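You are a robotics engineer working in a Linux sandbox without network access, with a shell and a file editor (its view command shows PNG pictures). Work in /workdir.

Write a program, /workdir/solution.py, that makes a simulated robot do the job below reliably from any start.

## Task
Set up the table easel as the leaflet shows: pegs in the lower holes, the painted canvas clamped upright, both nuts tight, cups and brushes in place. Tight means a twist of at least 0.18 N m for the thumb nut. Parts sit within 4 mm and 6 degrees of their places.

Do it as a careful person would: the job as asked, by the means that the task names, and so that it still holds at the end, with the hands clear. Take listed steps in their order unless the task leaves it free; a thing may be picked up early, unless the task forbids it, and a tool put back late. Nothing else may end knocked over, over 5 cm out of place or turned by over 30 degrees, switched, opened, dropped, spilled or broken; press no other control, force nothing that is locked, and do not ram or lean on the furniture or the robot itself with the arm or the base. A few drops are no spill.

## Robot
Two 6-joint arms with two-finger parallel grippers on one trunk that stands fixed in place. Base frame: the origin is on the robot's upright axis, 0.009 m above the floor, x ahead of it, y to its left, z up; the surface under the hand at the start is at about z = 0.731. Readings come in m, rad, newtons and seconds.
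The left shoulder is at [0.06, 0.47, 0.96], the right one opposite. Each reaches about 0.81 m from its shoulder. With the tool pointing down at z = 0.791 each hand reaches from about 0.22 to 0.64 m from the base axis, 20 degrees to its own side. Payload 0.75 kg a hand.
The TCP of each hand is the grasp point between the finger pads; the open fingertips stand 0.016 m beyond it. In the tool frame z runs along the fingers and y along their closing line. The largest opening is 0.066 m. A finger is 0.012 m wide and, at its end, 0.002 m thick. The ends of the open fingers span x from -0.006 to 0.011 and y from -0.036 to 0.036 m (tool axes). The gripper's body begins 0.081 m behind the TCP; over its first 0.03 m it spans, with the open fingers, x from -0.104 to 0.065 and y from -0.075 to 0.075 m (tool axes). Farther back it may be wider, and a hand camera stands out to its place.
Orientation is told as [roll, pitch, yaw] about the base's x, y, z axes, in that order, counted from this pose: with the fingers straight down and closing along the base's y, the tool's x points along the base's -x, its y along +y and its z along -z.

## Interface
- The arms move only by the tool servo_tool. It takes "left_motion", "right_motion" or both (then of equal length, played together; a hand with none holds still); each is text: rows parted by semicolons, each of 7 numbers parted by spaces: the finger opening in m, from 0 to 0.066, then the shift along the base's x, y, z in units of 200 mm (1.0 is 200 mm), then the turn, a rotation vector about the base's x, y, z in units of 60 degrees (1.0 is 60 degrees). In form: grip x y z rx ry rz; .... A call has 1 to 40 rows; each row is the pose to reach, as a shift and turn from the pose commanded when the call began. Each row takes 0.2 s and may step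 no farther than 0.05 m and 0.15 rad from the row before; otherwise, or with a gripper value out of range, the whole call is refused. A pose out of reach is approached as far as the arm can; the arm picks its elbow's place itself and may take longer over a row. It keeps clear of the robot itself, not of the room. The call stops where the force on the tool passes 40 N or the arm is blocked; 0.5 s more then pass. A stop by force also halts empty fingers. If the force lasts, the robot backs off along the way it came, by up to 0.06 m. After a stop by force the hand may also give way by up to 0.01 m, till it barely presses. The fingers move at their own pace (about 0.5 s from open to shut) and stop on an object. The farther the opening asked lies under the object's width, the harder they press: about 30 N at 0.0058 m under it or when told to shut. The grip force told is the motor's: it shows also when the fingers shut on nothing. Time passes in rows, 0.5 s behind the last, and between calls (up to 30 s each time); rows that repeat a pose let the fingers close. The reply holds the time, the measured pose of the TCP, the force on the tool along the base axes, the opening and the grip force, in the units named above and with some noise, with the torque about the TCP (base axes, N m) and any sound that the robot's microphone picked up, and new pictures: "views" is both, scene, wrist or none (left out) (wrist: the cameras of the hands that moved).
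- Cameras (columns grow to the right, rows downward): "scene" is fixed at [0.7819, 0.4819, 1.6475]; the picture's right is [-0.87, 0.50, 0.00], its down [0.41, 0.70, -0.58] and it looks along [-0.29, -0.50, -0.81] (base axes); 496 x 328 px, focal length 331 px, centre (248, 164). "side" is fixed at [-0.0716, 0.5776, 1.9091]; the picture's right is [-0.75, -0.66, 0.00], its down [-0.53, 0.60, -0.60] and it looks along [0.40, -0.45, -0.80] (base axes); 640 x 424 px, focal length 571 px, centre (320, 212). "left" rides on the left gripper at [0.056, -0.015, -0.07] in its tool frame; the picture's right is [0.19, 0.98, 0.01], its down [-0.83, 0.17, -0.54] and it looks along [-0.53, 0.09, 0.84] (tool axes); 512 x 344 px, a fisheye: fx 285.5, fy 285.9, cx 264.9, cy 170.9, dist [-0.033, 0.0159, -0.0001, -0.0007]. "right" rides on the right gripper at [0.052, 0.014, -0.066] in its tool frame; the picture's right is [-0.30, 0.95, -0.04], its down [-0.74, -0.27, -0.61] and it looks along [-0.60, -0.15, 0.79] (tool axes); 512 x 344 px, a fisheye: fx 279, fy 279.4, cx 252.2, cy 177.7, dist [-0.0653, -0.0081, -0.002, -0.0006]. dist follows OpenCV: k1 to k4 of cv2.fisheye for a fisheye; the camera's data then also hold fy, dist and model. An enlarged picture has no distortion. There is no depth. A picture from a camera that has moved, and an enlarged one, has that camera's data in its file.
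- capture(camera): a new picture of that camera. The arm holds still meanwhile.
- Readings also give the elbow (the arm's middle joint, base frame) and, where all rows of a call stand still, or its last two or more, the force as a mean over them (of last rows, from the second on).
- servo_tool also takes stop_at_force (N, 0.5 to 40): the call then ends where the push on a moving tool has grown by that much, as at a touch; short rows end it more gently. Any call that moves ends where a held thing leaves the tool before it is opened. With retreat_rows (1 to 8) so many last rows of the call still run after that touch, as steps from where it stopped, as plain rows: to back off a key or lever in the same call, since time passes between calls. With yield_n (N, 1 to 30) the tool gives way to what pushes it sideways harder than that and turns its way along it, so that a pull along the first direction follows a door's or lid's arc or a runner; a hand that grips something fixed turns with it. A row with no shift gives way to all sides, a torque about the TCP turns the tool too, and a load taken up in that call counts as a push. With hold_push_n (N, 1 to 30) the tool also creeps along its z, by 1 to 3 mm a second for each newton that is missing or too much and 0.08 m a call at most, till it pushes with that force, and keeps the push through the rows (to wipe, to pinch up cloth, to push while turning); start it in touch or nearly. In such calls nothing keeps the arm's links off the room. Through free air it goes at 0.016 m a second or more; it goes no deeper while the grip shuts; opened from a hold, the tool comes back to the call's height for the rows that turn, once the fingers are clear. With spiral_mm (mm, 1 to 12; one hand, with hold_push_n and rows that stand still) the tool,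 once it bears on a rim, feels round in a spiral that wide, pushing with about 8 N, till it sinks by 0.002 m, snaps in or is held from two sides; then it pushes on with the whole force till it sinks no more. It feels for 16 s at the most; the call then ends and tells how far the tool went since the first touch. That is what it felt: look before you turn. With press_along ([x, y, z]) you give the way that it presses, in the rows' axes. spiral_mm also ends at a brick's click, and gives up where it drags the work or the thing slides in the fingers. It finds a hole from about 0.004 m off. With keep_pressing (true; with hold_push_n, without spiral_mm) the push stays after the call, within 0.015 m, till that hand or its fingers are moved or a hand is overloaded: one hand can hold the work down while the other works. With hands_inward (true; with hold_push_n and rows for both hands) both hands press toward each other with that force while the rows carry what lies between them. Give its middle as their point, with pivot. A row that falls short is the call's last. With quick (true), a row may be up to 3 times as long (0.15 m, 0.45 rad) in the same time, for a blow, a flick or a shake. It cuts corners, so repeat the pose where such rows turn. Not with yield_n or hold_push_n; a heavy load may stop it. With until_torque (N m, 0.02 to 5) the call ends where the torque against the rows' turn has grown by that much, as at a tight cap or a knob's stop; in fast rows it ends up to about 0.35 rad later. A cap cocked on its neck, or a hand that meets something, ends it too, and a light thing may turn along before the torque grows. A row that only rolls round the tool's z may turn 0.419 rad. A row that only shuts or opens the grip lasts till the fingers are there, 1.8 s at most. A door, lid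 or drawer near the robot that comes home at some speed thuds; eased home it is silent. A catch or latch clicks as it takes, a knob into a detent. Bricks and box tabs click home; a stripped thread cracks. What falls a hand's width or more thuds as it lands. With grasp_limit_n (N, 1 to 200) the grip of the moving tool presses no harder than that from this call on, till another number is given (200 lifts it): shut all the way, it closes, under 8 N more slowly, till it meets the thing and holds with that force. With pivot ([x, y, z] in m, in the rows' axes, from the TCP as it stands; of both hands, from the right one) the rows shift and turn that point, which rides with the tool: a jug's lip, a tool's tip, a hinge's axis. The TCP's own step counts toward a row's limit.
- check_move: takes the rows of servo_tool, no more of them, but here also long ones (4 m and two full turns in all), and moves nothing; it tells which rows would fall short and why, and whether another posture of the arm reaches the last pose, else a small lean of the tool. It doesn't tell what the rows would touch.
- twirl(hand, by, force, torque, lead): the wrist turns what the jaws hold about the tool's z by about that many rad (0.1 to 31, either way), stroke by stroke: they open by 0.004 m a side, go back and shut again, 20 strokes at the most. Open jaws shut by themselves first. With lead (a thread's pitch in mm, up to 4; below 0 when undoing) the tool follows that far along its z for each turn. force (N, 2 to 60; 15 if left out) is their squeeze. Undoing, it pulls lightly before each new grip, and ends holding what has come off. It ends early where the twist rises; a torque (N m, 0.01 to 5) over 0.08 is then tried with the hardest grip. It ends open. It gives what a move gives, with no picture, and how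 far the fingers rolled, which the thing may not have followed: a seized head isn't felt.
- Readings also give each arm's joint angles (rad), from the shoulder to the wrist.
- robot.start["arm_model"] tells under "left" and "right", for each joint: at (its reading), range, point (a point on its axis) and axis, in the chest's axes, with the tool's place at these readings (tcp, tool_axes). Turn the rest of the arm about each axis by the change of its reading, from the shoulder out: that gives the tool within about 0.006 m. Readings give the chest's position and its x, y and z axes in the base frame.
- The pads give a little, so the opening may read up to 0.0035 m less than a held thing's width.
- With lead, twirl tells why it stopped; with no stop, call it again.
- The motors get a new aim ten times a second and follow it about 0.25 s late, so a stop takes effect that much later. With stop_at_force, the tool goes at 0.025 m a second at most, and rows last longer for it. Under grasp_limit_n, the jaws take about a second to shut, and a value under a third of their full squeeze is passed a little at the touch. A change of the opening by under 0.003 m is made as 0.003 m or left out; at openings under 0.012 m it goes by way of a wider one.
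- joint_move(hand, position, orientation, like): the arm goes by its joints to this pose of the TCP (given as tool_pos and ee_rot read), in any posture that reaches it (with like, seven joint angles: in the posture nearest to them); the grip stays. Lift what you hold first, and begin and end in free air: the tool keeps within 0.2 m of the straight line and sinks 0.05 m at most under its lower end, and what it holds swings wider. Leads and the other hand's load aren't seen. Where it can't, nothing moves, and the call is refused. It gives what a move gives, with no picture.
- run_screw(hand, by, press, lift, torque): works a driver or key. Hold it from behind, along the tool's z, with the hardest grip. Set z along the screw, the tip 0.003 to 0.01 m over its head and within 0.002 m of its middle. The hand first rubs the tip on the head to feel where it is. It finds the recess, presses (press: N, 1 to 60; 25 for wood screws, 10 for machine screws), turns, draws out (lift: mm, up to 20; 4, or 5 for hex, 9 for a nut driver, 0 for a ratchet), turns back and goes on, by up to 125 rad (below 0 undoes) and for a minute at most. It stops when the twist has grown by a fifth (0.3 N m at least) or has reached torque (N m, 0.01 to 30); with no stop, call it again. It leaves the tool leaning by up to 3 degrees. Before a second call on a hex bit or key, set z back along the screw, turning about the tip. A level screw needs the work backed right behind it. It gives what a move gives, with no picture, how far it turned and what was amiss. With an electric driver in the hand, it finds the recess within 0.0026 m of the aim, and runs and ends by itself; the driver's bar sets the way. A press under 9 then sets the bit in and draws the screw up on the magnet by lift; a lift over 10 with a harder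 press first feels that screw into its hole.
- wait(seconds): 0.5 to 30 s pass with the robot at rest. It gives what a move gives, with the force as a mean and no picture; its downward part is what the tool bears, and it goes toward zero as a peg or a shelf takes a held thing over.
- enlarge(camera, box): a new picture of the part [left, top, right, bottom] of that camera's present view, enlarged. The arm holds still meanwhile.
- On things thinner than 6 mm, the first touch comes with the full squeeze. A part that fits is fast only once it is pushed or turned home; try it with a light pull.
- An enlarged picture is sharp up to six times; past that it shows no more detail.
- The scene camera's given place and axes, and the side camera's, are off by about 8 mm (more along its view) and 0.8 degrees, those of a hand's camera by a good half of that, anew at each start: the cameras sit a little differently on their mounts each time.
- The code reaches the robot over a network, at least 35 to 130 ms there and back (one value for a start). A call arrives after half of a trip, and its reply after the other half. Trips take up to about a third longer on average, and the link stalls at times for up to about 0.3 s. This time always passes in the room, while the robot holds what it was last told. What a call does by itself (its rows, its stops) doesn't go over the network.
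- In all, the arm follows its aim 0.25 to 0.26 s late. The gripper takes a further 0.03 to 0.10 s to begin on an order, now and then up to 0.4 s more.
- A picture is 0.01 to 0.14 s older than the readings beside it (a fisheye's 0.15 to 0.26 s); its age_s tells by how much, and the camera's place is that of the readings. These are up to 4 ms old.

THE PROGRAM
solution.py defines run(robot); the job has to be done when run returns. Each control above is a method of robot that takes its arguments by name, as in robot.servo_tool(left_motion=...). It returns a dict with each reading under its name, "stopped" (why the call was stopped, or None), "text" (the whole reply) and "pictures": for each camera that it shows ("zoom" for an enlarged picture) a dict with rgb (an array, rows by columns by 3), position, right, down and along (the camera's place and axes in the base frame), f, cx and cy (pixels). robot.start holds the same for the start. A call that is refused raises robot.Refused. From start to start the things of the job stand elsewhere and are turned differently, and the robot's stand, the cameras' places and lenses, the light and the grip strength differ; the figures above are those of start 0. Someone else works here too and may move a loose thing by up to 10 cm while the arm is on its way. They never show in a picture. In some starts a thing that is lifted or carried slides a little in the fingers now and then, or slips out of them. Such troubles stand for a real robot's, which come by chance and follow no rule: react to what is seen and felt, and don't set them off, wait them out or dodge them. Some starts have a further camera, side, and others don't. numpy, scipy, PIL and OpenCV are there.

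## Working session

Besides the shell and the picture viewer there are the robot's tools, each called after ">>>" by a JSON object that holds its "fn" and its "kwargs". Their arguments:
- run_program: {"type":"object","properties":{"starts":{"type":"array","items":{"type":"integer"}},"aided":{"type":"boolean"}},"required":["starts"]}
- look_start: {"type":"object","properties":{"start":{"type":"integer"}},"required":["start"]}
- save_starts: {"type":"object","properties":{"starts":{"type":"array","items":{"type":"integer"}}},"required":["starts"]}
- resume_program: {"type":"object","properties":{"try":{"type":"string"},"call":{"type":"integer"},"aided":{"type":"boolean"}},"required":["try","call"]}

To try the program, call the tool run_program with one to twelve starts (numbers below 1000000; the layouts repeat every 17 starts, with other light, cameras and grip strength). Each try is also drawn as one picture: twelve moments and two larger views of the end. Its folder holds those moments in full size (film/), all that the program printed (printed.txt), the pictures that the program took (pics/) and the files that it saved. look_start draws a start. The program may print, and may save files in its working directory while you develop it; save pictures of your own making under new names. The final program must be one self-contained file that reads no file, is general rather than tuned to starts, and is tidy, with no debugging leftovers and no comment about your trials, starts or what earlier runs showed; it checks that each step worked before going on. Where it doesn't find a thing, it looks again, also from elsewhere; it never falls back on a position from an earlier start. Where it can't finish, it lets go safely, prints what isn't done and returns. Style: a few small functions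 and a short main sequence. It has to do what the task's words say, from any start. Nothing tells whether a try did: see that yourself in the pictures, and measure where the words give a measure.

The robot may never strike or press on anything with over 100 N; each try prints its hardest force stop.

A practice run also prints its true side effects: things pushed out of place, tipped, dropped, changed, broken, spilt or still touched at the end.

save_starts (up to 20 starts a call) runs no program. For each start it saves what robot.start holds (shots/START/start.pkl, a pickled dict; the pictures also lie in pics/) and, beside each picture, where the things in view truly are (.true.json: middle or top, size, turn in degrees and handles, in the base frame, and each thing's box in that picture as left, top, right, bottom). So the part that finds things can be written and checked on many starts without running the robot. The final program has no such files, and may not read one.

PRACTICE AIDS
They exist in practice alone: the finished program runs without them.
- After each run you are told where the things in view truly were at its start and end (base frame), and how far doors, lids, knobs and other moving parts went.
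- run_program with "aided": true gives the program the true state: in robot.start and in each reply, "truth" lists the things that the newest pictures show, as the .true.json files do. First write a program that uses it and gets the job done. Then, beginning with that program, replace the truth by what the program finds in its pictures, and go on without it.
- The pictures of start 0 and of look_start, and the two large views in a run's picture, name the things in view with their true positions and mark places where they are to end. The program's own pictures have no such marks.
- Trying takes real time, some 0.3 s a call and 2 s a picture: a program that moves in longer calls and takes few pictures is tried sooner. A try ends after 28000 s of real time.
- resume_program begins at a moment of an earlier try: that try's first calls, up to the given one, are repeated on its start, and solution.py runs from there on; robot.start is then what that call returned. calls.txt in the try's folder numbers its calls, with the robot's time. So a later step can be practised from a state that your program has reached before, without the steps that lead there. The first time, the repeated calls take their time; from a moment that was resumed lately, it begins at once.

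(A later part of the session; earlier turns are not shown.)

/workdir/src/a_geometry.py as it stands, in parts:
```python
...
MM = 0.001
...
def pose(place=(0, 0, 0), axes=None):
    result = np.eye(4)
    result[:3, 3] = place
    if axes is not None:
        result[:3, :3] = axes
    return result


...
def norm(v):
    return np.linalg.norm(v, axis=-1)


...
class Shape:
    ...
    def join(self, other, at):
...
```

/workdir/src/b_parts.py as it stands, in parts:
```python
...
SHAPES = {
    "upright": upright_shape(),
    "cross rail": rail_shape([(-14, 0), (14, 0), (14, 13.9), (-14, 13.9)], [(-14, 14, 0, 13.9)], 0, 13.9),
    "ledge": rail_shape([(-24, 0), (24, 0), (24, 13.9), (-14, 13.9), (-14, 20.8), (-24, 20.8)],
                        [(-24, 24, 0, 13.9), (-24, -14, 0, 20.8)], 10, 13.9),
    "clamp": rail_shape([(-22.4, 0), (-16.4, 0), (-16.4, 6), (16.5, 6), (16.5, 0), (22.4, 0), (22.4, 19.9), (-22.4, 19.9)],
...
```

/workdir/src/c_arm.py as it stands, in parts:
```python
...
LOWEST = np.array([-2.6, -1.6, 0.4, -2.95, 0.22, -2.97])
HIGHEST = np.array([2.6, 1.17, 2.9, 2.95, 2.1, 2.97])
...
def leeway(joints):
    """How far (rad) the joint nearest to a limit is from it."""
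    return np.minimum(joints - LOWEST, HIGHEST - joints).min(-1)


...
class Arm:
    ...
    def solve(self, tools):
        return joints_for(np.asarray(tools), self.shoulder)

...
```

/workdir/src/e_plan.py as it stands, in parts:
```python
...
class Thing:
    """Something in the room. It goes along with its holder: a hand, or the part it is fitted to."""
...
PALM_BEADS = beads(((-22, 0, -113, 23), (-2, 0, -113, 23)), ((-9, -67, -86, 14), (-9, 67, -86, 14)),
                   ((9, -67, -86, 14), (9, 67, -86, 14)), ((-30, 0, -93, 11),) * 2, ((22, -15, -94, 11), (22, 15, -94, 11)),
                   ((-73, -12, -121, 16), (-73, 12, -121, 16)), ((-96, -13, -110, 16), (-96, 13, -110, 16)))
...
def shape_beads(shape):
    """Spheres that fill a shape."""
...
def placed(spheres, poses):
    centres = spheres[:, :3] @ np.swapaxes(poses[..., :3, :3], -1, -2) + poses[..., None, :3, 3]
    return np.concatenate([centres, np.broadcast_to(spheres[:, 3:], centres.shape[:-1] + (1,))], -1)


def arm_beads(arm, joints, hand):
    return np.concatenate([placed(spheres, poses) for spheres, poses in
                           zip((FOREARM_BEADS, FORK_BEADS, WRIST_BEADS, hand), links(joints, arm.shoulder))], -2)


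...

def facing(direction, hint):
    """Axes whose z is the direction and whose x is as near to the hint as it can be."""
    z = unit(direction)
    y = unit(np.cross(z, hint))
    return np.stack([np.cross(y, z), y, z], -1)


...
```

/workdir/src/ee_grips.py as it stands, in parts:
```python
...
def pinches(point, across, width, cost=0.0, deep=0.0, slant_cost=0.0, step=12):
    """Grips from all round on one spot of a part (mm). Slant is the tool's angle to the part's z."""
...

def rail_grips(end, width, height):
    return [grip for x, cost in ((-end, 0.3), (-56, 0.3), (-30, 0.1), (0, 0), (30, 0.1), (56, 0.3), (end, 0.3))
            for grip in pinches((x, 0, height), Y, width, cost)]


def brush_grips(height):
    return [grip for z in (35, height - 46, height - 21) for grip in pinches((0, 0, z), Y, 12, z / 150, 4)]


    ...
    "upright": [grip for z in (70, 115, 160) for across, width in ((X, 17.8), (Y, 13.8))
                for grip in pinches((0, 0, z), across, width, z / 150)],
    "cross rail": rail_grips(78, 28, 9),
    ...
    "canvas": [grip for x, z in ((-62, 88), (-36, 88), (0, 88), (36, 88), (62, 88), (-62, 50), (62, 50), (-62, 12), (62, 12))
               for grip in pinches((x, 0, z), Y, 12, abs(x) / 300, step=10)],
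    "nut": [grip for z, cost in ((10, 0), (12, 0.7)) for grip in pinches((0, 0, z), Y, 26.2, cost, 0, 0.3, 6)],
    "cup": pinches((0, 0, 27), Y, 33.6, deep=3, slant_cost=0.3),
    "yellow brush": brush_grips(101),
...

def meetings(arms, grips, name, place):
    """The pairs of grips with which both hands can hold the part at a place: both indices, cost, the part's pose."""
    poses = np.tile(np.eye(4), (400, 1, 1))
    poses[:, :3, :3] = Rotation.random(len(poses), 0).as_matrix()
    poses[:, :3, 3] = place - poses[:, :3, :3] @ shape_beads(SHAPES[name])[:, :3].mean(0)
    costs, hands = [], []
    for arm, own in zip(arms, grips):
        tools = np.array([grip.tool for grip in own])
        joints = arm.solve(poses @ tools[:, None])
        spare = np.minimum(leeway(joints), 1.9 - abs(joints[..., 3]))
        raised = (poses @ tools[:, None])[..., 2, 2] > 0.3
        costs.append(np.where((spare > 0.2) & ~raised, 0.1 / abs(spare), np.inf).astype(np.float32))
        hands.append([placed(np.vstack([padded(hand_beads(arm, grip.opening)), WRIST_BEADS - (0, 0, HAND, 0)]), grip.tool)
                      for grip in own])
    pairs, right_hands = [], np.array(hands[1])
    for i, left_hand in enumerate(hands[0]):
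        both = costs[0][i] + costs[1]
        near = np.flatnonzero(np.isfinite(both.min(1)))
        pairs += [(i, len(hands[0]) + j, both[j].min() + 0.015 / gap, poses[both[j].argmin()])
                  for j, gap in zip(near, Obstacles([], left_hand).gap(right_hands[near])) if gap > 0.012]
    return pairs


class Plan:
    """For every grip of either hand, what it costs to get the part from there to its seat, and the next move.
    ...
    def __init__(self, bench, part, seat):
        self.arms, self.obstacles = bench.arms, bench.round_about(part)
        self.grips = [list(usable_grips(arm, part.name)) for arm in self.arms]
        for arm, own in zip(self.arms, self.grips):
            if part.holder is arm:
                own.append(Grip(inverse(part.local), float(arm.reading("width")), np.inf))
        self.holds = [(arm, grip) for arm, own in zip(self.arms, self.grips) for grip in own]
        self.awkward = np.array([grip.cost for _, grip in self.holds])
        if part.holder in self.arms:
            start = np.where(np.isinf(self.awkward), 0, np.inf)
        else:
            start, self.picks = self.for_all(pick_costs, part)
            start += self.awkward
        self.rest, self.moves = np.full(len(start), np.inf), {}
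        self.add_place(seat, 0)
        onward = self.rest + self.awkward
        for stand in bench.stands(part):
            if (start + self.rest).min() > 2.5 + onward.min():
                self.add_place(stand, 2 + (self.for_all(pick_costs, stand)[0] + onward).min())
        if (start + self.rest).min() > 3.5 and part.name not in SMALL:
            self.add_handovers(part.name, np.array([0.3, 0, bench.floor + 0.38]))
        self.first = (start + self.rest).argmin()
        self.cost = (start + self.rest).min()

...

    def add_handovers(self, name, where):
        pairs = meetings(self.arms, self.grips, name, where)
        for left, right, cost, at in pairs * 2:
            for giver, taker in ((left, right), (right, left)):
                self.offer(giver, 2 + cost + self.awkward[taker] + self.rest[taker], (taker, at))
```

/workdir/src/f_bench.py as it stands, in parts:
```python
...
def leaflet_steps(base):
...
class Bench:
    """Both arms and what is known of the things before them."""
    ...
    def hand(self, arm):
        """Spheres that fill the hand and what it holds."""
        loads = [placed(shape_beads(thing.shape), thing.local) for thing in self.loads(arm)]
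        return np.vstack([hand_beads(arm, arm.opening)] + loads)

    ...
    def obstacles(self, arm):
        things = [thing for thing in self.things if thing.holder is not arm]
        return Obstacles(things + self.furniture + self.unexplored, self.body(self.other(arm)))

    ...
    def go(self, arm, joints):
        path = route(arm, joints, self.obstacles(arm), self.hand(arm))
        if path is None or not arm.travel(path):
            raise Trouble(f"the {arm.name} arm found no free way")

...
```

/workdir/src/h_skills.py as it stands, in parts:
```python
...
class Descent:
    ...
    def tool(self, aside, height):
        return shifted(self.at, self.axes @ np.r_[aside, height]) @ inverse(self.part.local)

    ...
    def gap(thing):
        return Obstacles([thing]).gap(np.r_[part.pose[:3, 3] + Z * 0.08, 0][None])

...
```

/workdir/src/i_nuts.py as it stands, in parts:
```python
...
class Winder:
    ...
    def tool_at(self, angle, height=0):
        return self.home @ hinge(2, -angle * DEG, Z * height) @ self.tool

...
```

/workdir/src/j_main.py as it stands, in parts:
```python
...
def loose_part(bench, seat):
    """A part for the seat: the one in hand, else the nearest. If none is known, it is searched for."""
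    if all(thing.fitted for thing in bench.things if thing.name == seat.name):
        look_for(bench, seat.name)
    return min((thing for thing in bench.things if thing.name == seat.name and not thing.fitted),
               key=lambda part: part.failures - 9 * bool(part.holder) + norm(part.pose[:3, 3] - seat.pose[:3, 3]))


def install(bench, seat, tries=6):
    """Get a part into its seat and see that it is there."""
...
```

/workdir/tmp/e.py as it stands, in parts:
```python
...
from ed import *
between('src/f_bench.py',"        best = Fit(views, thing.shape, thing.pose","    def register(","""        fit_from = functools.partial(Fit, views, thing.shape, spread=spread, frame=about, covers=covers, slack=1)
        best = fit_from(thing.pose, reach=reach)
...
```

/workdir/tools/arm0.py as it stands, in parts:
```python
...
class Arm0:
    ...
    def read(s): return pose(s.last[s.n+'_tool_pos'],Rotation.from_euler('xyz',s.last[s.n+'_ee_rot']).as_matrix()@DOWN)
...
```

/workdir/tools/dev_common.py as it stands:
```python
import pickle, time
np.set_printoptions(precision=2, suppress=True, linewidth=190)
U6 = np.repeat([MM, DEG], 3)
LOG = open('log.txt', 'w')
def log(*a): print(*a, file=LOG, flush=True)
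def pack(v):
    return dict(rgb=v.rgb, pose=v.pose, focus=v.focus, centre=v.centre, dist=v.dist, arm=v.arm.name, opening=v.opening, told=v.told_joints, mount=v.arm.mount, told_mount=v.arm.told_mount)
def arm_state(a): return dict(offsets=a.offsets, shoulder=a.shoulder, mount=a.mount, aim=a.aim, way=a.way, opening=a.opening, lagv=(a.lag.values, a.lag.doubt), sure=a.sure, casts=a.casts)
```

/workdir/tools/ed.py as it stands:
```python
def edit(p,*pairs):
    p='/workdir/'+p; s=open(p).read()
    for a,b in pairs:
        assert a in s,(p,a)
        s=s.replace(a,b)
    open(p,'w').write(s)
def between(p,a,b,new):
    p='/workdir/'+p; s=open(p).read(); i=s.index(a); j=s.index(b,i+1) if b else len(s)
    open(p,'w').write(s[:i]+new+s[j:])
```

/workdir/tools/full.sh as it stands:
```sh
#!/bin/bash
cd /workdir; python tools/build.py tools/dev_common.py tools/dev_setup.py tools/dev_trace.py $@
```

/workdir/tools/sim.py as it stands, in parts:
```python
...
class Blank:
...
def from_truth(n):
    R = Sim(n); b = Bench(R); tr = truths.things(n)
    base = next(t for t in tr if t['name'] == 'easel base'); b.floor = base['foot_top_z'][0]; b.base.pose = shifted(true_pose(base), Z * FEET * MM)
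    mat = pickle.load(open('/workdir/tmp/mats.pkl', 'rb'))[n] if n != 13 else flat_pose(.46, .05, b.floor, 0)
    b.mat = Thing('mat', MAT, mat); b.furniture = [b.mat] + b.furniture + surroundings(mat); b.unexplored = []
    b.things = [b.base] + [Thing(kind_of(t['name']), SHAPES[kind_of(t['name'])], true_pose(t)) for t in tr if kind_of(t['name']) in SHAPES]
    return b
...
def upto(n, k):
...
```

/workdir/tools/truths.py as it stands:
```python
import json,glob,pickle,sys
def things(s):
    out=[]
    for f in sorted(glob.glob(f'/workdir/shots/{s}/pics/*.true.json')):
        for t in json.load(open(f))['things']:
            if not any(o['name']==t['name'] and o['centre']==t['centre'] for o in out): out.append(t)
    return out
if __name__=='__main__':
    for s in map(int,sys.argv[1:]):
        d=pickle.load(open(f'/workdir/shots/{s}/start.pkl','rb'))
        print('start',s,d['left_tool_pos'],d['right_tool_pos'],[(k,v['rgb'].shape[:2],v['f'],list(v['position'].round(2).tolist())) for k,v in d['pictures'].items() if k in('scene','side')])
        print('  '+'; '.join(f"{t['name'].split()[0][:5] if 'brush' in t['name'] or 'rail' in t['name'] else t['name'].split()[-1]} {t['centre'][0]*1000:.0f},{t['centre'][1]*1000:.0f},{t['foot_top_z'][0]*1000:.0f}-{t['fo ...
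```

```bash
cd /workdir && cat tools/ed.py && cat tmp/s3.py && cat tools/dev_trace.py && sed -n 1,200p tools/dev_setup.py | head -80
```

```text
def edit(p,*pairs):
    p='/workdir/'+p; s=open(p).read()
    for a,b in pairs:
        assert a in s,(p,a)
        s=s.replace(a,b)
    open(p,'w').write(s)
def between(p,a,b,new):
    p='/workdir/'+p; s=open(p).read(); i=s.index(a); j=s.index(b,i+1) if b else len(s)
    open(p,'w').write(s[:i]+new+s[j:])
exec(open('/workdir/tools/sim.py').read())
VERBOSE=len(sys.argv)==2
_pi=Plan.__init__; PL=[]
def pi(p,b,part,seat): _pi(p,b,part,seat); PL.append(p)
Plan.__init__=pi
Bench.look=lambda b,a,*x,**k: Blank(a)
for n in map(int,sys.argv[1:]):
    b=from_truth(n); t0=time.time(); out=[]
    for k,seat in enumerate(leaflet_steps(b.base)):
        if k==9: nut0=next(t for t in b.things if t.name=='nut').pose
        if k==10: b.things.append(Thing('nut',SHAPES['nut'],nut0))
        PL[:]=[]; part=loose_part(b,seat)
        try:
            part=install(b,seat,2); note=f'{PL[0].cost:.1f}'+'+'*(len(PL)-2)
            if seat.name=='nut': w=Winder(b,part,seat.pose@pose(-Z*THREAD)); w.leave(); note+=f'({w.arm.name[0]}{w.span}/{np.arccos(-w.tool[2,2])/DEG:.0f})'
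        except Trouble as e:
            note=f'[{seat.name}: {e}]'; part.holder,part.local,part.fitted=b.base,seat.local,True
        out.append(note)
    print(n,' '.join(out),round(time.time()-t0),'s',b.arms[0].robot.n,flush=True)
import sys, traceback, resource
MAIN = Bench
BENCH = []
def now(): return f"[{BENCH[0].arms[0].robot.n} t{BENCH[0].arms[0].reply['time_s']:.0f} cpu{time.process_time():.0f}]"
def callers(): return [f.name for f in traceback.extract_stack() if f.name not in ('wrap', 'callers', '<genexpr>', '<lambda>')]
def wrap(owner, name):
    def deco(g):
        f = getattr(owner, name) if owner else globals()[name]
        def wrap(*a, **k): return g(f, *a, **k)
        setattr(owner, name, wrap) if owner else globals().__setitem__(name, wrap)
    return deco
@wrap(Trouble, '__init__')
def _(f, e, *a): f(e, *a); log('  TROUBLE', now(), a, [c for c in callers() if c != '_'][-6:])
@wrap(Bench, '__init__')
def _(f, b, r): BENCH[:] = [b]; f(b, r)
@wrap(Bench, 'refit')
def _(g, b, th, views, *a, **k):
    f = g(b, th, views, *a, **k); C = [c for c in callers() if c not in ('_', 'update', 'judge')]
    if 'likeliest' in C: return f
    if f.support < .68 or C[-1] in ('misplacement', 'line_up'): show(views, [(th.shape, f.pose)], C[-1] + '_' + th.name)
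    if f.support < .62: pickle.dump(dict(views=[dict(pack(v), free=v.free, cast=v.cast, doubt=v.doubt) for v in views], name=th.name, pose=th.pose, a=a, k=k, things=[(t.name, t.pose) for t in b.things if t is not th], mat=b.mat.pose), open(f'fit{SHOTS[0]:03d}.pkl', 'wb'))
    log('   ', SHOTS[0], C[-1], th.name, 'moved', (twist_to(th.pose, f.pose) / U6).round(1), 'sup', round(f.support, 2), f.count); return f
@wrap(Bench, 'register')
def _(f, b, views, seat, part):
    p = [v.pose[:3, 3].copy() for v in views]; f(b, views, seat, part); log('    register', *[f'{((v.pose[:3, 3] - q) / MM).round(1)}~{(np.diag(v.doubt)[:2] ** .5 / MM).round(1)}' for v, q in zip(views, p)])
@wrap(None, 'likeliest')
def _(f, b, g, name, *a):
    s, t = f(b, g, name, *a); log('  likeliest', name, a, round(s, 2), (t.pose[:3, 3] / MM).round(), round(yaw_of(t.pose) / DEG), 'tilt', round(np.arccos(min(t.pose[2, 2], 1)) / DEG)); return s, t
@wrap(Plan, '__init__')
def _(f, p, b, part, seat):
    f(p, b, part, seat); a, g = p.holds[p.first]; m = p.moves.get(p.first, [None])[0]
    log('  plan', now(), part.name, round(p.cost, 2), a.name, 'pad', (carry(g.tool, PAD) / MM).round(), 'z', g.tool[:3, 2], 'y', g.tool[:3, 1].round(), 'seat' if m is seat else ('stand', m.local[:3, 3].round(3).tolist()) if isinstance(m, Seat) else m)
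@wrap(Descent, 'sink')
def _(f, d, aside, force=0):
    p = d.place / MM; r = f(d, aside, force); log('    sink', (np.array(aside) / MM).round(1), force, p.round(1), '->', (d.place / MM).round(1), (twist_to(d.at, d.part.pose)[3:] @ d.axes / DEG).round(1), 'F', (d.arm.reading('wrist_force') @ d.axes).round(), 'w', round(d.arm.reading('width') / MM, 1), d.arm.reading('grasp_force'), now()); return r
@wrap(None, 'misplacement')
def _(f, b, arm, part, seat):
    r = f(b, arm, part, seat); log('  MISPLACED', part.name, (r / MM).round(1), 'tilt', round(np.arccos(min(1, part.pose[:3, 2] @ seat.pose[:3, 2])) / DEG, 1)); return r
@wrap(Winder, 'swing')
def _(f, w, *a, **k):
    r = f(w, *a, **k)
    if k:
        w.count = getattr(w, 'count', 0) + 1
        if not r or a[1] == 2 or w.count % 6 == 1: log('    stroke', w.count, w.arm.name, w.span, a, k['until_torque'], 'STOP' if not r else '', round(w.angle), ((carry(inverse(w.tool_at(w.angle)) @ w.arm.pose, PAD) - PAD) @ w.tool[:3, :3].T / MM).round(1), 'T', (w.arm.reading('ft_torque') @ w.home[:3, 2]).round(2), 'F', (w.arm.reading('wrist_force') @ w.home[:3, :3]).round(), w.arm.reading('width'), now())
    return r
@wrap(None, 'install')
def _(f, b, seat, *a):
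    k = sum(t.fitted for t in b.things); save(b, f's{k}'); log('STEP', k, seat.name, now()); return f(b, seat, *a)
@wrap(None, 'tighten')
def _(f, b, *a): save(b, f'n{sum(t.fitted for t in b.things) - 1}'); return f(b, *a)
@wrap(None, 'withdraw')
def _(f, b):
    save(b, 'end'); f(b); print('fitted', sum(t.fitted for t in b.things), now(), 'MB', resource.getrusage(0).ru_maxrss // 1000)
@wrap(None, 'take_stock')
def _(f, b, *a):
    E = np.array([twist_to(b.base.pose, v.pose @ s) / U6 for v, s, k in b.sightings]); log('SURVEY', len(E), np.sqrt((E ** 2).mean(0)), now()); f(b, *a)
@wrap(None, 'run')
def _(f, robot):
    try:
        if 'STATE' not in globals(): return f(Counted(robot))
        b = resumed(robot); S = leaflet_steps(b.base)
        for t in b.things:
            if t.holder is b.base: t.seat = min((s for s in S if s.name == t.name), key=lambda s: norm(s.pose[:3, 3] - t.pose[:3, 3]))
        try:
            for k in KS:
                part = next((t for t in b.things if t.fitted and t.seat is S[k]), None) or install(b, S[k])
                if part.name == 'nut': tighten(b, part, S[k])
        except Trouble as e: print(e)
        withdraw(b)
    except Exception: log(traceback.format_exc()); raise
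def true_pose(t): return flat_pose(*t['centre'][:2], t['foot_top_z'][0], t['yaw'] * DEG)
def kind_of(n): return {'easel upright':'upright','rest peg':'peg','picture ledge':'ledge','top clamp':'clamp','painted canvas':'canvas','dipper cup':'cup','thumb nut':'nut','easel base':'base'}.get(n,n.replace('stencil ',''))
class Counted:
    def __init__(s, robot, n=0): s.robot, s.n, s.start, s.talk = robot, n, robot.start, False
    def __getattr__(s, k):
        f = getattr(s.robot, k)
        if k == 'Refused': return f
        def call(**kw):
            s.n += 1; r = f(**kw)
            if r.get('truth'): s.truth = r['truth']
            if k not in ('capture', 'enlarge') and (r.get('stopped') or s.talk or any(l and not l.startswith(('left', 'right', 'chest', 'time', 'stops so far')) for l in r['text'].split('\n'))): 'torque grew' in str(r.get('stopped')) or log('CALL', s.n, k, [l[:300] for l in r['text'].split('\n') if not l.startswith(('left', 'right', 'chest', 'pic', 'time'))])
            return r
        return call
def resumed(robot):
    R = Counted(robot, STATE['call'])
    R.start = dict(robot.start, pictures={n: R.capture(camera=n)['pictures'][n] for n in ('left', 'right')})
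    R.start.update({k: v for k, v in R.wait(seconds=.5).items() if k != 'pictures'})
    b = MAIN(R)
    for a, s in zip(b.arms, STATE['arms']): a.__dict__.update(s)
    for a in b.arms:
        if hasattr(a, 'lagv'): a.lag.values, a.lag.doubt = a.lagv
    if 'things' in STATE:
        load_state(b, STATE)
    else:
        tr = STATE['truth']; W = shifted(STATE['base'], -Z * FEET * MM) @ inverse(true_pose(tr[0]))
        b.base = Thing('base', BASE, STATE['base']); b.floor = b.base.pose[2, 3] - FEET * MM
        b.things = [b.base] + [Thing(kind_of(t['name']), SHAPES[kind_of(t['name'])], W @ true_pose(t)) for t in tr[1:]]
        b.furniture += [slab((0.2, -1, 0), (1, 1, b.floor)), slab((max(t.pose[0, 3] for t in b.things if t.name == 'upright') + .05, -.2, 0), (1, .2, 1.02))]
    return b
def load_state(b, S):
    mk = lambda n, boxes, local: Thing(n, BASE if n == 'base' else MAT if n == 'mat' else SHAPES[n] if n in SHAPES else shape_of(boxes), local)
    b.things = [mk(n, bx, l) for n, bx, l, h in S['things']]; b.furniture = [mk(n, bx, l) for n, bx, l in S['furniture']]
    for t, (n, bx, l, h) in zip(b.things, S['things']): t.holder = None if h is None else (b.arms + b.things)[h]
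    for t, f in zip(b.things, S.get('fitted', [t.holder is b.things[0] for t in b.things])): t.fitted = f
    b.base = b.things[0]; b.floor = S['floor']; b.__dict__.update(S.get('more', {})); b.unexplored = []
    if b.furniture[0].name != 'mat': b.furniture.insert(0, Thing('mat', MAT, flat_pose(.505, -.036, b.floor, -3 * DEG)))
    b.mat = b.furniture[0]
def shape_of(boxes): s = Shape(); s.boxes = [x[:2] for x in boxes]; return s
def save(b, tag):
    R = b.arms[0].robot
    pickle.dump(dict(call=R.n, arms=[arm_state(a) for a in b.arms], floor=b.floor, fitted=[t.fitted for t in b.things], things=[(t.name, t.shape.boxes, t.local, (b.arms + b.things).index(t.holder) if t.holder else None) for t in b.things], furniture=[(t.name, t.shape.boxes, t.local) for t in b.furniture], more={k: getattr(b, k) for k in ('done',) if hasattr(b, k)}), open(f'state_{tag}.pkl', 'wb'))
    log('STATE', tag, 'call', R.n, 'time', b.arms[0].reply['time_s'])
SHOTS = [0]
def show(views, items, tag):
    ims = []
    for v in views:
        im = v.rgb[..., ::-1].copy(); im[v.free == 0] = im[v.free == 0] * .8 + (40, 0, 0)
        for sh, T in items:
            eye = carry(inverse(T), v.pose[:3, 3]); p = sh.outline(eye)[0]; p = p[~sh.hides(eye, p)]
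            for u in v.pixels(carry(T, p)):
                if abs(u).max() < 3000: cv2.circle(im, tuple((u * 4).round().astype(int).tolist()), 3, (0, 255, 0), -1, cv2.LINE_AA, 2)
        ims.append(cv2.resize(im, (im.shape[1] * 440 // im.shape[0], 440), interpolation=cv2.INTER_AREA))
    SHOTS[0] += 1; cv2.imwrite(f'v{SHOTS[0]:03d}_{tag}.jpg'.replace(' ', ''), np.hstack(ims))
```

```bash
cd /workdir && cat > tmp/e1.py <<'EOF'
exec(open('/workdir/tools/ed.py').read())
edit('src/ee_grips.py',
('''def rail_grips(end, width, height):
    return [grip for x, cost in ((-end, 0.3), (-56, 0.3), (-30, 0.1), (0, 0), (30, 0.1), (56, 0.3), (end, 0.3))
            for grip in pinches((x, 0, height), Y, width, cost)]
''','''def rail_grips(end, width, height):
    """The less the fingers slant, the deeper they can reach without meeting the mat."""
    grips = [grip for x in (-end, -56, -30, 0, 30, 56, end) for grip in pinches((x, 0, height), Y, width, abs(x) / 220)]
    for grip in grips:
        slant = min(abs(grip.tool[0, 2]), 0.58)
        grip.tool, grip.cost = grip.tool @ pose(Z * (3.2 - 5.5 * slant) * MM), grip.cost + 0.5 * slant
    return grips
'''),
("pinches((0, 0, z), across, width, z / 150)]","pinches((0, 0, z), across, width, z / 150, 8)]"),
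("pinches((x, 0, z), Y, 12, abs(x) / 300, step=10)]","pinches((x, 0, z), Y, 12, abs(x) / 300, 10, step=10)]"),
("33.6, deep=3,","33.6, deep=6,"),
('''def meetings(arms, grips, name, place):
    """The pairs of grips with which both hands can hold the part at a place: both indices, cost, the part's pose."""
    poses = np.tile(np.eye(4), (400, 1, 1))
    poses[:, :3, :3] = Rotation.random(len(poses), 0).as_matrix()
    poses[:, :3, 3] = place - poses[:, :3, :3] @ shape_beads(SHAPES[name])[:, :3].mean(0)
    costs, hands = [], []
    for arm, own in zip(arms, grips):
        tools = np.array([grip.tool for grip in own])
        joints = arm.solve(poses @ tools[:, None])
        spare = np.minimum(leeway(joints), 1.9 - abs(joints[..., 3]))
        raised = (poses @ tools[:, None])[..., 2, 2] > 0.3
        costs.append(np.where((spare > 0.2) & ~raised, 0.1 / abs(spare), np.inf).astype(np.float32))
''','''def meeting_poses(shape, obstacles, floor):
    """Poses for a part between both hands: over the table, and the lowest that leave room all round."""
    poses, spheres = np.tile(np.eye(4), (2000, 1, 1)), shape_beads(shape)
    poses[:, :3, :3] = Rotation.random(len(poses), 0).as_matrix()
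    places = np.c_[np.random.default_rng(0).uniform((0.38, -0.1), (0.44, 0.1), (len(poses), 2)), floor + np.linspace(0.2, 0.45, len(poses))]
    poses[:, :3, 3] = places - poses[:, :3, :3] @ spheres[:, :3].mean(0)
    return poses[obstacles.gap(placed(spheres[::3], poses)) > 0.08][:600]


def meetings(arms, grips, poses, obstacles):
    """The pairs of grips with which both hands can hold a part in one of these poses: both indices, cost and pose."""
    costs, hands = [], []
    for arm, own in zip(arms, grips):
        tools = poses @ np.array([grip.tool for grip in own])[:, None]
        joints = arm.solve(tools)
        spare = np.minimum(leeway(joints), 1.9 - abs(joints[..., 3]))
        fine = (spare > 0.2) & (tools[..., 2, 2] < 0.3)
        fine[fine] = obstacles.gap(arm_beads(arm, joints[fine], PALM_BEADS[::4])) > 0.04
        costs.append(np.where(fine, 0.1 / abs(spare), np.inf).astype(np.float32))
'''),
("self.add_handovers(part.name, np.array([0.3, 0, bench.floor + 0.38]))","self.add_handovers(meeting_poses(part.shape, self.obstacles, bench.floor))"),
('''    def add_handovers(self, name, where):
        pairs = meetings(self.arms, self.grips, name, where)
        for left, right, cost, at in pairs * 2:''','''    def add_handovers(self, poses):
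        for left, right, cost, at in meetings(self.arms, self.grips, poses, self.obstacles) * 2:'''))
EOF
python tmp/e1.py && cat tools/sim.py | head -60 && (python tmp/s3.py 0 1 2 3 4 5 6 7 8 > tmp/s3a.txt 2>&1 & python tmp/s3.py 9 10 11 12 13 14 15 16 > tmp/s3b.txt 2>&1; wait); cat tmp/s3a.txt tmp/s3b.txt
```

```text
# kinematics-only stand-in for the robot
exec(open('/workdir/tools/lib.py').read())
import truths
def log(*a): print(*a, flush=True)
exec(open('/workdir/tools/dev_setup.py').read())
class Sim:
    Refused = RuntimeError
    def __init__(s, n):
        s.start = fake(n).start; s.n = 0; s.t = 0; s.width = {}
        s.T = {h: pose(s.start[h + '_tool_pos'], Rotation.from_euler('xyz', s.start[h + '_ee_rot']).as_matrix() @ TOOL_DOWN) for h in ('left', 'right')}; s.w = dict(left=.066, right=.066)
    def reply(s):
        s.n += 1; r = dict(stopped=None, time_s=s.t)
        for h, T in s.T.items(): r.update({h + '_tool_pos': T[:3, 3], h + '_ee_rot': Rotation.from_matrix(T[:3, :3] @ TOOL_DOWN).as_euler('xyz'), h + '_width': s.w[h]})
        return r
    def servo_tool(s, **k):
        for h in s.T:
            if h + '_motion' in k:
                rows = np.array([r.split() for r in k[h + '_motion'].split(';')], float); d = rows[:, 1:] * np.repeat([.2, np.pi / 3], 3)
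                Ts = [s.T[h]] + [nudged(s.T[h], x) for x in d]; st = np.array([twist_to(a, b) for a, b in zip(Ts, Ts[1:])])
                assert len(rows) <= 40 and norm(st[:, :3]).max() < .05 and norm(st[:, 3:]).max() < .15, st
                s.T[h] = Ts[-1]; s.w[h] = rows[-1, 0] or s.width.get(h, 0); s.t += .5 + .2 * len(rows)
        return s.reply()
    def joint_move(s, hand, position, orientation, like=None):
        s.T[hand] = pose(position, Rotation.from_euler('xyz', orientation).as_matrix() @ TOOL_DOWN); s.t += .8; return s.reply()
    def wait(s, seconds): return s.reply()
Lag.__call__ = lambda s, j, w: np.zeros(6)
Lag.learn = lambda *a: None
class Blank:
    def __init__(s, a): s.pose = a.pose @ a.mount; s.arm = a
Arm.picture = lambda a, box=None: Blank(a)
Bench.zoom = lambda b, a, p: Blank(a)
class Good:
    def __init__(s, t): s.pose, s.support = t.pose, 1
Bench.refit = lambda b, t, *a, **k: Good(t)
Bench.register = lambda *a: None
_take = take
def take(bench, arm, part, grip, at): arm.robot.width[arm.name] = grip.width; return _take(bench, arm, part, grip, at)
_plan = Plan.__init__
def plan_init(p, b, part, seat):
    t = time.time(); _plan(p, b, part, seat); a, g = p.holds[p.first]; m = p.moves.get(p.first, [None])[0]
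    if VERBOSE: log('  plan', part.name, round(p.cost, 2), a.name, 'pad', carry(g.tool, PAD) / MM, 'z', g.tool[:3, 2], 'y', g.tool[:3, 1], 'seat' if m is seat else 'stand' if isinstance(m, Seat) else m, round(time.time() - t, 1), 's')
Plan.__init__ = plan_init
VERBOSE = True
def from_state(path):
    S = pickle.load(open(path, 'rb')); R = Sim(int(path.split('start')[1].split('/')[0]) % 17); b = Bench(R)
    for a, s in zip(b.arms, S['arms']): a.__dict__.update(s); R.T[a.name] = links(a.aim, a.told_shoulder)[-1]
    b.arms[0].reply.update(R.reply()); load_state(b, S); return b
def locate(b, part): b.look_twice(b.arm_for(part), part.corners(0.012), [part])
def from_truth(n):
    R = Sim(n); b = Bench(R); tr = truths.things(n)
    base = next(t for t in tr if t['name'] == 'easel base'); b.floor = base['foot_top_z'][0]; b.base.pose = shifted(true_pose(base), Z * FEET * MM)
    mat = pickle.load(open('/workdir/tmp/mats.pkl', 'rb'))[n] if n != 13 else flat_pose(.46, .05, b.floor, 0)
    b.mat = Thing('mat', MAT, mat); b.furniture = [b.mat] + b.furniture + surroundings(mat); b.unexplored = []
    b.things = [b.base] + [Thing(kind_of(t['name']), SHAPES[kind_of(t['name'])], true_pose(t)) for t in tr if kind_of(t['name']) in SHAPES]
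    return b
_lower = lower
def lower(arm, part, seat, at): _lower(arm, part, seat, at); arm.slide(at @ inverse(part.local))
def upto(n, k):
    b = from_truth(n); S = leaflet_steps(b.base)
    for j, seat in enumerate(S[:k + 1]):
Still running in the background as job /tmp/bash_jobs.1000/5d66a3967ba4 (pid 12861).
```

```bash
cd /workdir && cat tmp/s3a.txt tmp/s3b.txt
```

```text
0 1.6 1.3 1.5 1.1 0.9 4.1+ 3.7 1.8 9.5 1.0(l105/42) 0.8(r105/42) 1.4 3.8++ 0.7 0.9 0.9 39 s 384
1 3.9 1.0 1.7 1.0 1.0 4.0+ 0.9 4.3+ 4.5+ 0.9(r105/42) 0.7(r150/6) 1.4 4.1++ 0.7 0.8 0.8 53 s 401
2 0.9 1.4 4.0 1.1 3.8++ 4.1+ 4.2+ 0.8 1.0 1.3(l165/0) 1.0(l105/36) 3.5++ 3.5++ 0.8 0.8 0.8 59 s 427
3 1.1 1.2 1.5 1.0 0.9 4.0+ 1.0 3.9+ 1.8 3.6++(l90/36) 0.8(r120/18) 1.5 3.5++ 0.7 0.8 0.8 48 s 410
4 1.0 1.7 1.5 1.0 1.0 1.4 5.0+ 0.8 1.2 4.2++(l165/0) 4.3++(l90/36) 3.5++ 3.5++ 0.7 0.8 0.9 49 s 444
5 1.2 1.0 1.5 2.4 4.0++ 4.0+ 0.5 1.8 9.1 0.8(r120/36) 0.7(r165/0) 1.5 3.6++ 0.7 0.7 0.7 58 s 404
6 1.6 1.3 1.5 1.8 inf+++ 1.4 0.8 3.7 2.2 0.8(r165/0) 0.8(l135/12) 0.8 0.7 5.0+ 4.5+ 1.0 46 s 405
7 1.0 1.2 1.5 1.1 4.6++ 4.0+ 0.8 1.2 1.1 1.0(l135/18) 0.8(r120/12) 3.7++ 3.6++ 0.7 1.1 0.8 50 s 414
8 1.1 1.5 1.7 1.0 1.6 4.1+ 0.6 1.7 1.6 0.7(r120/18) 0.7(r165/0) 0.7 1.2 0.7 0.9 0.8 33 s 366
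9 1.0 1.8 1.6 1.3 1.0 4.0+ 4.6+ 0.9 1.1 1.3(l165/0) 1.1(r105/36) 1.0 3.6++ 0.8 0.8 0.9 42 s 391
10 1.1 1.1 1.5 1.2 0.9 4.0+ 5.0 1.0 1.2 [nut: no hand can get the nut to its place] [nut: no hand can get the nut to its place] 3.5++ 4.3++ 0.7 0.8 0.8 45 s 354
11 1.5 1.0 1.5 1.1 0.9 7.2+ 0.6 1.4 1.2 0.8(l90/30) 0.7(r165/0) 1.4 3.8++ 0.7 0.7 0.8 36 s 382
12 1.3 2.2 4.1+ 2.1 4.6++ 3.9+ 0.7 0.9 4.7 1.7(r165/0) 1.9(r165/0) 1.0 0.9 4.7+ 1.4 0.8 87 s 404
13 0.9 1.5 1.2 0.9 0.9 4.0+ 4.7+ 1.0 1.2 5.4++(l120/12) 5.5++(r90/42) 3.5++ 3.5++ 0.8 0.8 0.8 56 s 439
14 1.0 1.5 1.7 2.0 3.6 3.9+ 0.5 1.1 1.2 0.5(r165/0) 0.5(r165/0) 0.8 0.7 1.5 1.0 0.7 44 s 361
15 1.1 1.4 4.3+ 1.0 0.9 4.0+ 8.4++ 3.9+ 1.5 1.1(l90/24) 0.8(r90/30) 1.2 [cup: the right arm found no free way] [yellow brush: the right arm found no free way] [green brush: the right arm found no free way] [blue brush: the right arm found no free way] 333 s 348
16 1.1 1.1 4.1+ inf+ 0.9 4.0+ 6.1++ 3.9+ 7.3 0.9(l90/36) 0.7(r105/18) 1.2 3.7++ 0.7 0.7 0.8 84 s 436
```

```bash
cd /workdir && tail -12 tools/sim.py && cat > tmp/d4.py <<'EOF'
exec(open('/workdir/tools/sim.py').read())
import traceback
Bench.look=lambda b,a,*x,**k: Blank(a)
b=from_truth(15); S=leaflet_steps(b.base)
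for k,seat in enumerate(S[:11]):
    if k==9: nut0=next(t for t in b.things if t.name=='nut').pose
    if k==10: b.things.append(Thing('nut',SHAPES['nut'],nut0))
    part=loose_part(b,seat); part.holder,part.local,part.fitted=b.base,seat.local,True
_route=route
def route(arm,goal,ob,hand,margin=.02):
    t=time.time(); r=_route(arm,goal,ob,hand,margin); ends=np.array([arm.joints,goal])
    print('route',arm.name,ends.round(2).tolist(),(ob.gap(arm_beads(arm,ends,hand))/MM).round(1),None if r is None else len(r),round(time.time()-t,1),[f.name for f in traceback.extract_stack()][-4:-1]); return r
for seat in S[11:13]:
    try: install(b,seat,1)
    except Trouble as e: print(e)
EOF
python tmp/d4.py
```

```text
    b.things = [b.base] + [Thing(kind_of(t['name']), SHAPES[kind_of(t['name'])], true_pose(t)) for t in tr if kind_of(t['name']) in SHAPES]
    return b
_lower = lower
def lower(arm, part, seat, at): _lower(arm, part, seat, at); arm.slide(at @ inverse(part.local))
def upto(n, k):
    b = from_truth(n); S = leaflet_steps(b.base)
    for j, seat in enumerate(S[:k + 1]):
        if j == 9: nut0 = next(t for t in b.things if t.name == 'nut').pose
        if j == 10: b.things.append(Thing('nut', SHAPES['nut'], nut0))
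        part = loose_part(b, seat)
        if j < k: part.holder, part.local, part.fitted = b.base, seat.local, True
    return b, part, S[k]
route left [[-0.96, 0.55, 1.0, -0.0, 1.61, -0.96], [0.23, -0.47, 1.92, 0.0, 1.69, 0.23]] [ 58.9 151.1] 1 0.0 ['arm_for', 'park', 'go']
  plan cup 1.17 right pad [ 3.53  0.   22.15] z [ 0.59  0.   -0.81] y [-0. -1. -0.] seat 0.1 s
route right [[0.65, -0.12, 1.63, 0.0, 1.65, 0.65], [0.48, 0.47, 2.03, 0.86, 0.89, 0.89]] [184.9  10.4] 1 0.0 ['take', 'take', 'go']
  plan cup 0.73 right pad [ 3.53 -0.   22.15] z [ 0.59  0.   -0.81] y [ 0. -1.  0.] seat 0.1 s
route right [[0.53, 0.42, 2.03, 0.86, 0.89, 0.95], [1.23, 0.96, 0.97, -0.65, 0.95, -1.82]] [26.9  9. ] 5 0.3 ['set_down', 'line_up', 'go']
  plan cup inf left pad [ 0.  0. 33.] z [0. 0. 1.] y [0. 1. 0.] None 0.6 s
route right [[1.26, 0.92, 1.05, -0.68, 0.94, -1.76], [-0.07, 0.57, 1.9, 1.34, 0.75, 0.95]] [2.2 9.8] 7 1.7 ['take', 'take', 'go']
route right [[-0.02, 0.55, 1.85, 1.3, 0.74, 1.07], [0.49, 0.12, 2.71, -2.45, 0.58, -0.26]] [21.8 35.6] 4 0.2 ['make_room', 'lay_down', 'go']
  plan cup 3.78 right pad [ 2.44  0.   21.52] z [ 0.41  0.   -0.91] y [-0. -1. -0.] stand 0.6 s
route right [[0.55, 0.22, 2.78, -2.5, 0.71, -0.12], [0.11, 0.73, 1.37, 0.48, 0.92, 1.72]] [13.6  8.4] None 32.1 ['take', 'take', 'go']
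the right arm found no free way
```

```bash
cd /workdir && cat > tmp/e2.py <<'EOF'
exec(open('/workdir/tools/ed.py').read())
between('src/e_plan.py','def route(','def facing(','''def route(arm, goal, obstacles, hand, chance, margin=0.02):
    """A short list of joint values by which the arm gets to the goal without touching anything."""
    start = arm.joints
    ends = np.array([start, goal])
    end_gaps, end_tools = obstacles.gap(arm_beads(arm, ends, hand)), arm.tool_at(ends)[:, :3, 3]

    def free_share(a, b):
        joints = np.linspace(a, b, int(abs(b - a).max() / 0.03) + 2)
        away = norm(arm.tool_at(joints)[:, None, :3, 3] - end_tools)
        needed = np.minimum(margin, (end_gaps - 0.002 + 0.12 * away).min(1))
        return np.cumprod(obstacles.gap(arm_beads(arm, joints, hand)) >= needed).mean()

    def grow(tree, guess):
        for path in (tree[0], min(tree, key=lambda path: norm(path[-1] - guess))):
            share = free_share(path[-1], guess)
            if share == 1:
                tree.append(path + [guess])
                return True
        if share * norm(guess - path[-1]) > 0.2:
            tree.append(path + [path[-1] + 0.7 * share * (guess - path[-1])])
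        return False

    def shortened(path):
        onward = next((k for k in range(len(path) - 1, 1, -1) if free_share(path[0], path[k]) == 1), 1)
        return [path[onward]] + shortened(path[onward:]) if path[1:] else []

    if free_share(start, goal) == 1:
        return [goal]
    trees = [[start]], [[goal]]
    for attempt in range(1500):
        spread = 0.15 + attempt / 700
        guess = start + (goal - start) * chance.uniform(-0.1, 1.1) + spread * chance.normal(size=6) * (0.6, 0.6, 0.6, 1, 1, 1)
        guess = np.clip(guess - (0, 0.8 * spread, 0, 0, 0, 0), LOWEST, HIGHEST)
        if grow(trees[0], guess) & grow(trees[1], guess):
            return shortened(trees[0][-1] + trees[1][-1][-2::-1])
    return None


''')
edit('src/f_bench.py',("self.obstacles(arm), self.hand(arm))\n        if path is None","self.obstacles(arm), self.hand(arm), self.chance)\n        if path is None"))
EOF
python tmp/e2.py && sed -i 's/def route(arm,goal,ob,hand,margin=.02)/def route(arm,goal,ob,hand,margin)/' tmp/d4.py && python tmp/d4.py | cut -c1-220 | tail -8
cat > tmp/s5.py <<'EOF'
exec(open('/workdir/tools/sim.py').read())
VERBOSE=False
exec(sys.argv[2]) if len(sys.argv)>2 else 0
k=int(sys.argv[1]); out=[]
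for n in range(17):
    b,part,seat=upto(n,k); t=time.time(); p=Plan(b,part,seat); h=p.first; note=f'{n}:{p.cost:.1f}'
    while h in p.moves and not isinstance(p.moves[h][0],Seat):
        h,at=p.moves[h]; note+=f'+h{(at[2,3]-b.floor)*100:.0f}'
    out.append(note)
print(' '.join(out))
EOF
(python tmp/s5.py 6 & python tmp/s5.py 6 'GRIPS["canvas"]=[grip for x, z in ((-62, 88), (-36, 88), (0, 88), (36, 88), (62, 88), (-62, 50), (62, 50), (-62, 12), (62, 12)) for grip in pinches((x, 0, z), Y, 12, abs(x) / 300, 0, step=10)]' | sed 's/^/old /'; wait)
```

```text
route right [[0.55, 0.22, 2.78, -2.5, 0.71, -0.12], [0.11, 0.73, 1.37, 0.48, 0.92, 1.72]] [13.6  8.4] 3 7.8 ['take', 'take', 'go']
  plan cup 3.25 right pad [ 2.44  0.   21.52] z [ 0.41 -0.   -0.91] y [-0. -1. -0.] stand 0.6 s
route right [[0.13, 0.72, 1.33, 0.47, 0.95, 1.77], [1.06, 0.62, 1.54, -0.46, 0.75, -2.0]] [29.8  9. ] 5 2.1 ['fetch', 'set_down', 'go']
  plan cup 1.01 left pad [ 2.44  0.   21.52] z [ 0.41  0.   -0.91] y [-0. -1. -0.] seat 0.1 s
route right [[1.08, 0.58, 1.57, -0.46, 0.76, -1.99], [0.14, -0.48, 1.93, 0.0, 1.69, 0.14]] [  7.4 146.3] 2 0.0 ['take', 'park', 'go']
route left [[0.23, -0.47, 1.92, 0.0, 1.69, 0.23], [-1.17, 0.85, 1.05, 0.43, 1.09, 1.84]] [151.1   6.8] 2 0.4 ['take', 'take', 'go']
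  plan cup 0.43 left pad [ 2.44  0.   21.52] z [ 0.41 -0.   -0.91] y [ 0. -1. -0.] seat 0.0 s
route left [[-1.15, 0.89, 1.02, 0.43, 1.08, 1.85], [-0.64, 0.62, 1.54, -0.49, 0.79, -1.86]] [9. 9.] 5 2.0 ['set_down', 'line_up', 'go']
0:3.7 1:0.9 2:4.2+h40 3:1.0 4:5.0+h40 5:0.5 6:0.8 7:0.8 8:0.6 9:4.6+h40 10:5.0 11:0.6 12:0.7 13:4.7+h40 14:0.5 15:8.4+h40+h37 16:0.9
old 0:3.6 1:0.9 2:4.1+h40 3:1.0 4:4.8+h40 5:0.5 6:0.8 7:0.8 8:0.6 9:4.4+h44 10:5.1+h38 11:0.6 12:0.7 13:4.5+h40 14:0.5 15:6.7+h44 16:0.8
```

```bash
cd /workdir && sed -i 's/abs(x) \/ 300, 10, step=10)/abs(x) \/ 300, 4, step=10)/; s/33.6, deep=6,/33.6, deep=3,/' src/ee_grips.py && (python tmp/s5.py 6 & python tmp/s5.py 8 ; wait); (python tmp/s5.py 5 & python tmp/s5.py 12 ; wait); tools/full.sh && wc -l solution.py
```

```text
0:9.5 1:4.5+h34 2:1.0 3:1.8 4:1.2 5:9.1 6:2.2 7:1.1 8:1.6 9:1.1 10:1.2 11:1.2 12:4.7 13:1.2 14:1.2 15:1.5 16:7.3
0:3.6 1:0.9 2:4.1+h40 3:1.0 4:4.9+h40 5:0.5 6:0.8 7:0.8 8:0.6 9:4.6+h40 10:5.1 11:0.6 12:0.7 13:4.5+h40 14:0.5 15:7.1+h44 16:0.9
0:3.6 1:3.9 2:3.3 3:3.4 4:3.4 5:3.5 6:0.6 7:3.4 8:1.1 9:3.4 10:4.0 11:3.6 12:0.8 13:3.4 14:0.6 15:4.4 16:3.5
0:4.1+h34 1:4.0+h35 2:4.1+h37 3:4.0+h37 4:1.4 5:4.0+h37 6:1.4 7:4.0+h37 8:4.1+h32 9:4.0+h37 10:4.0+h44 11:7.2+h38 12:3.9+h35 13:4.0+h37 14:3.9+h35 15:4.0+h34 16:4.0+h37
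2150 lines
2149 solution.py
```

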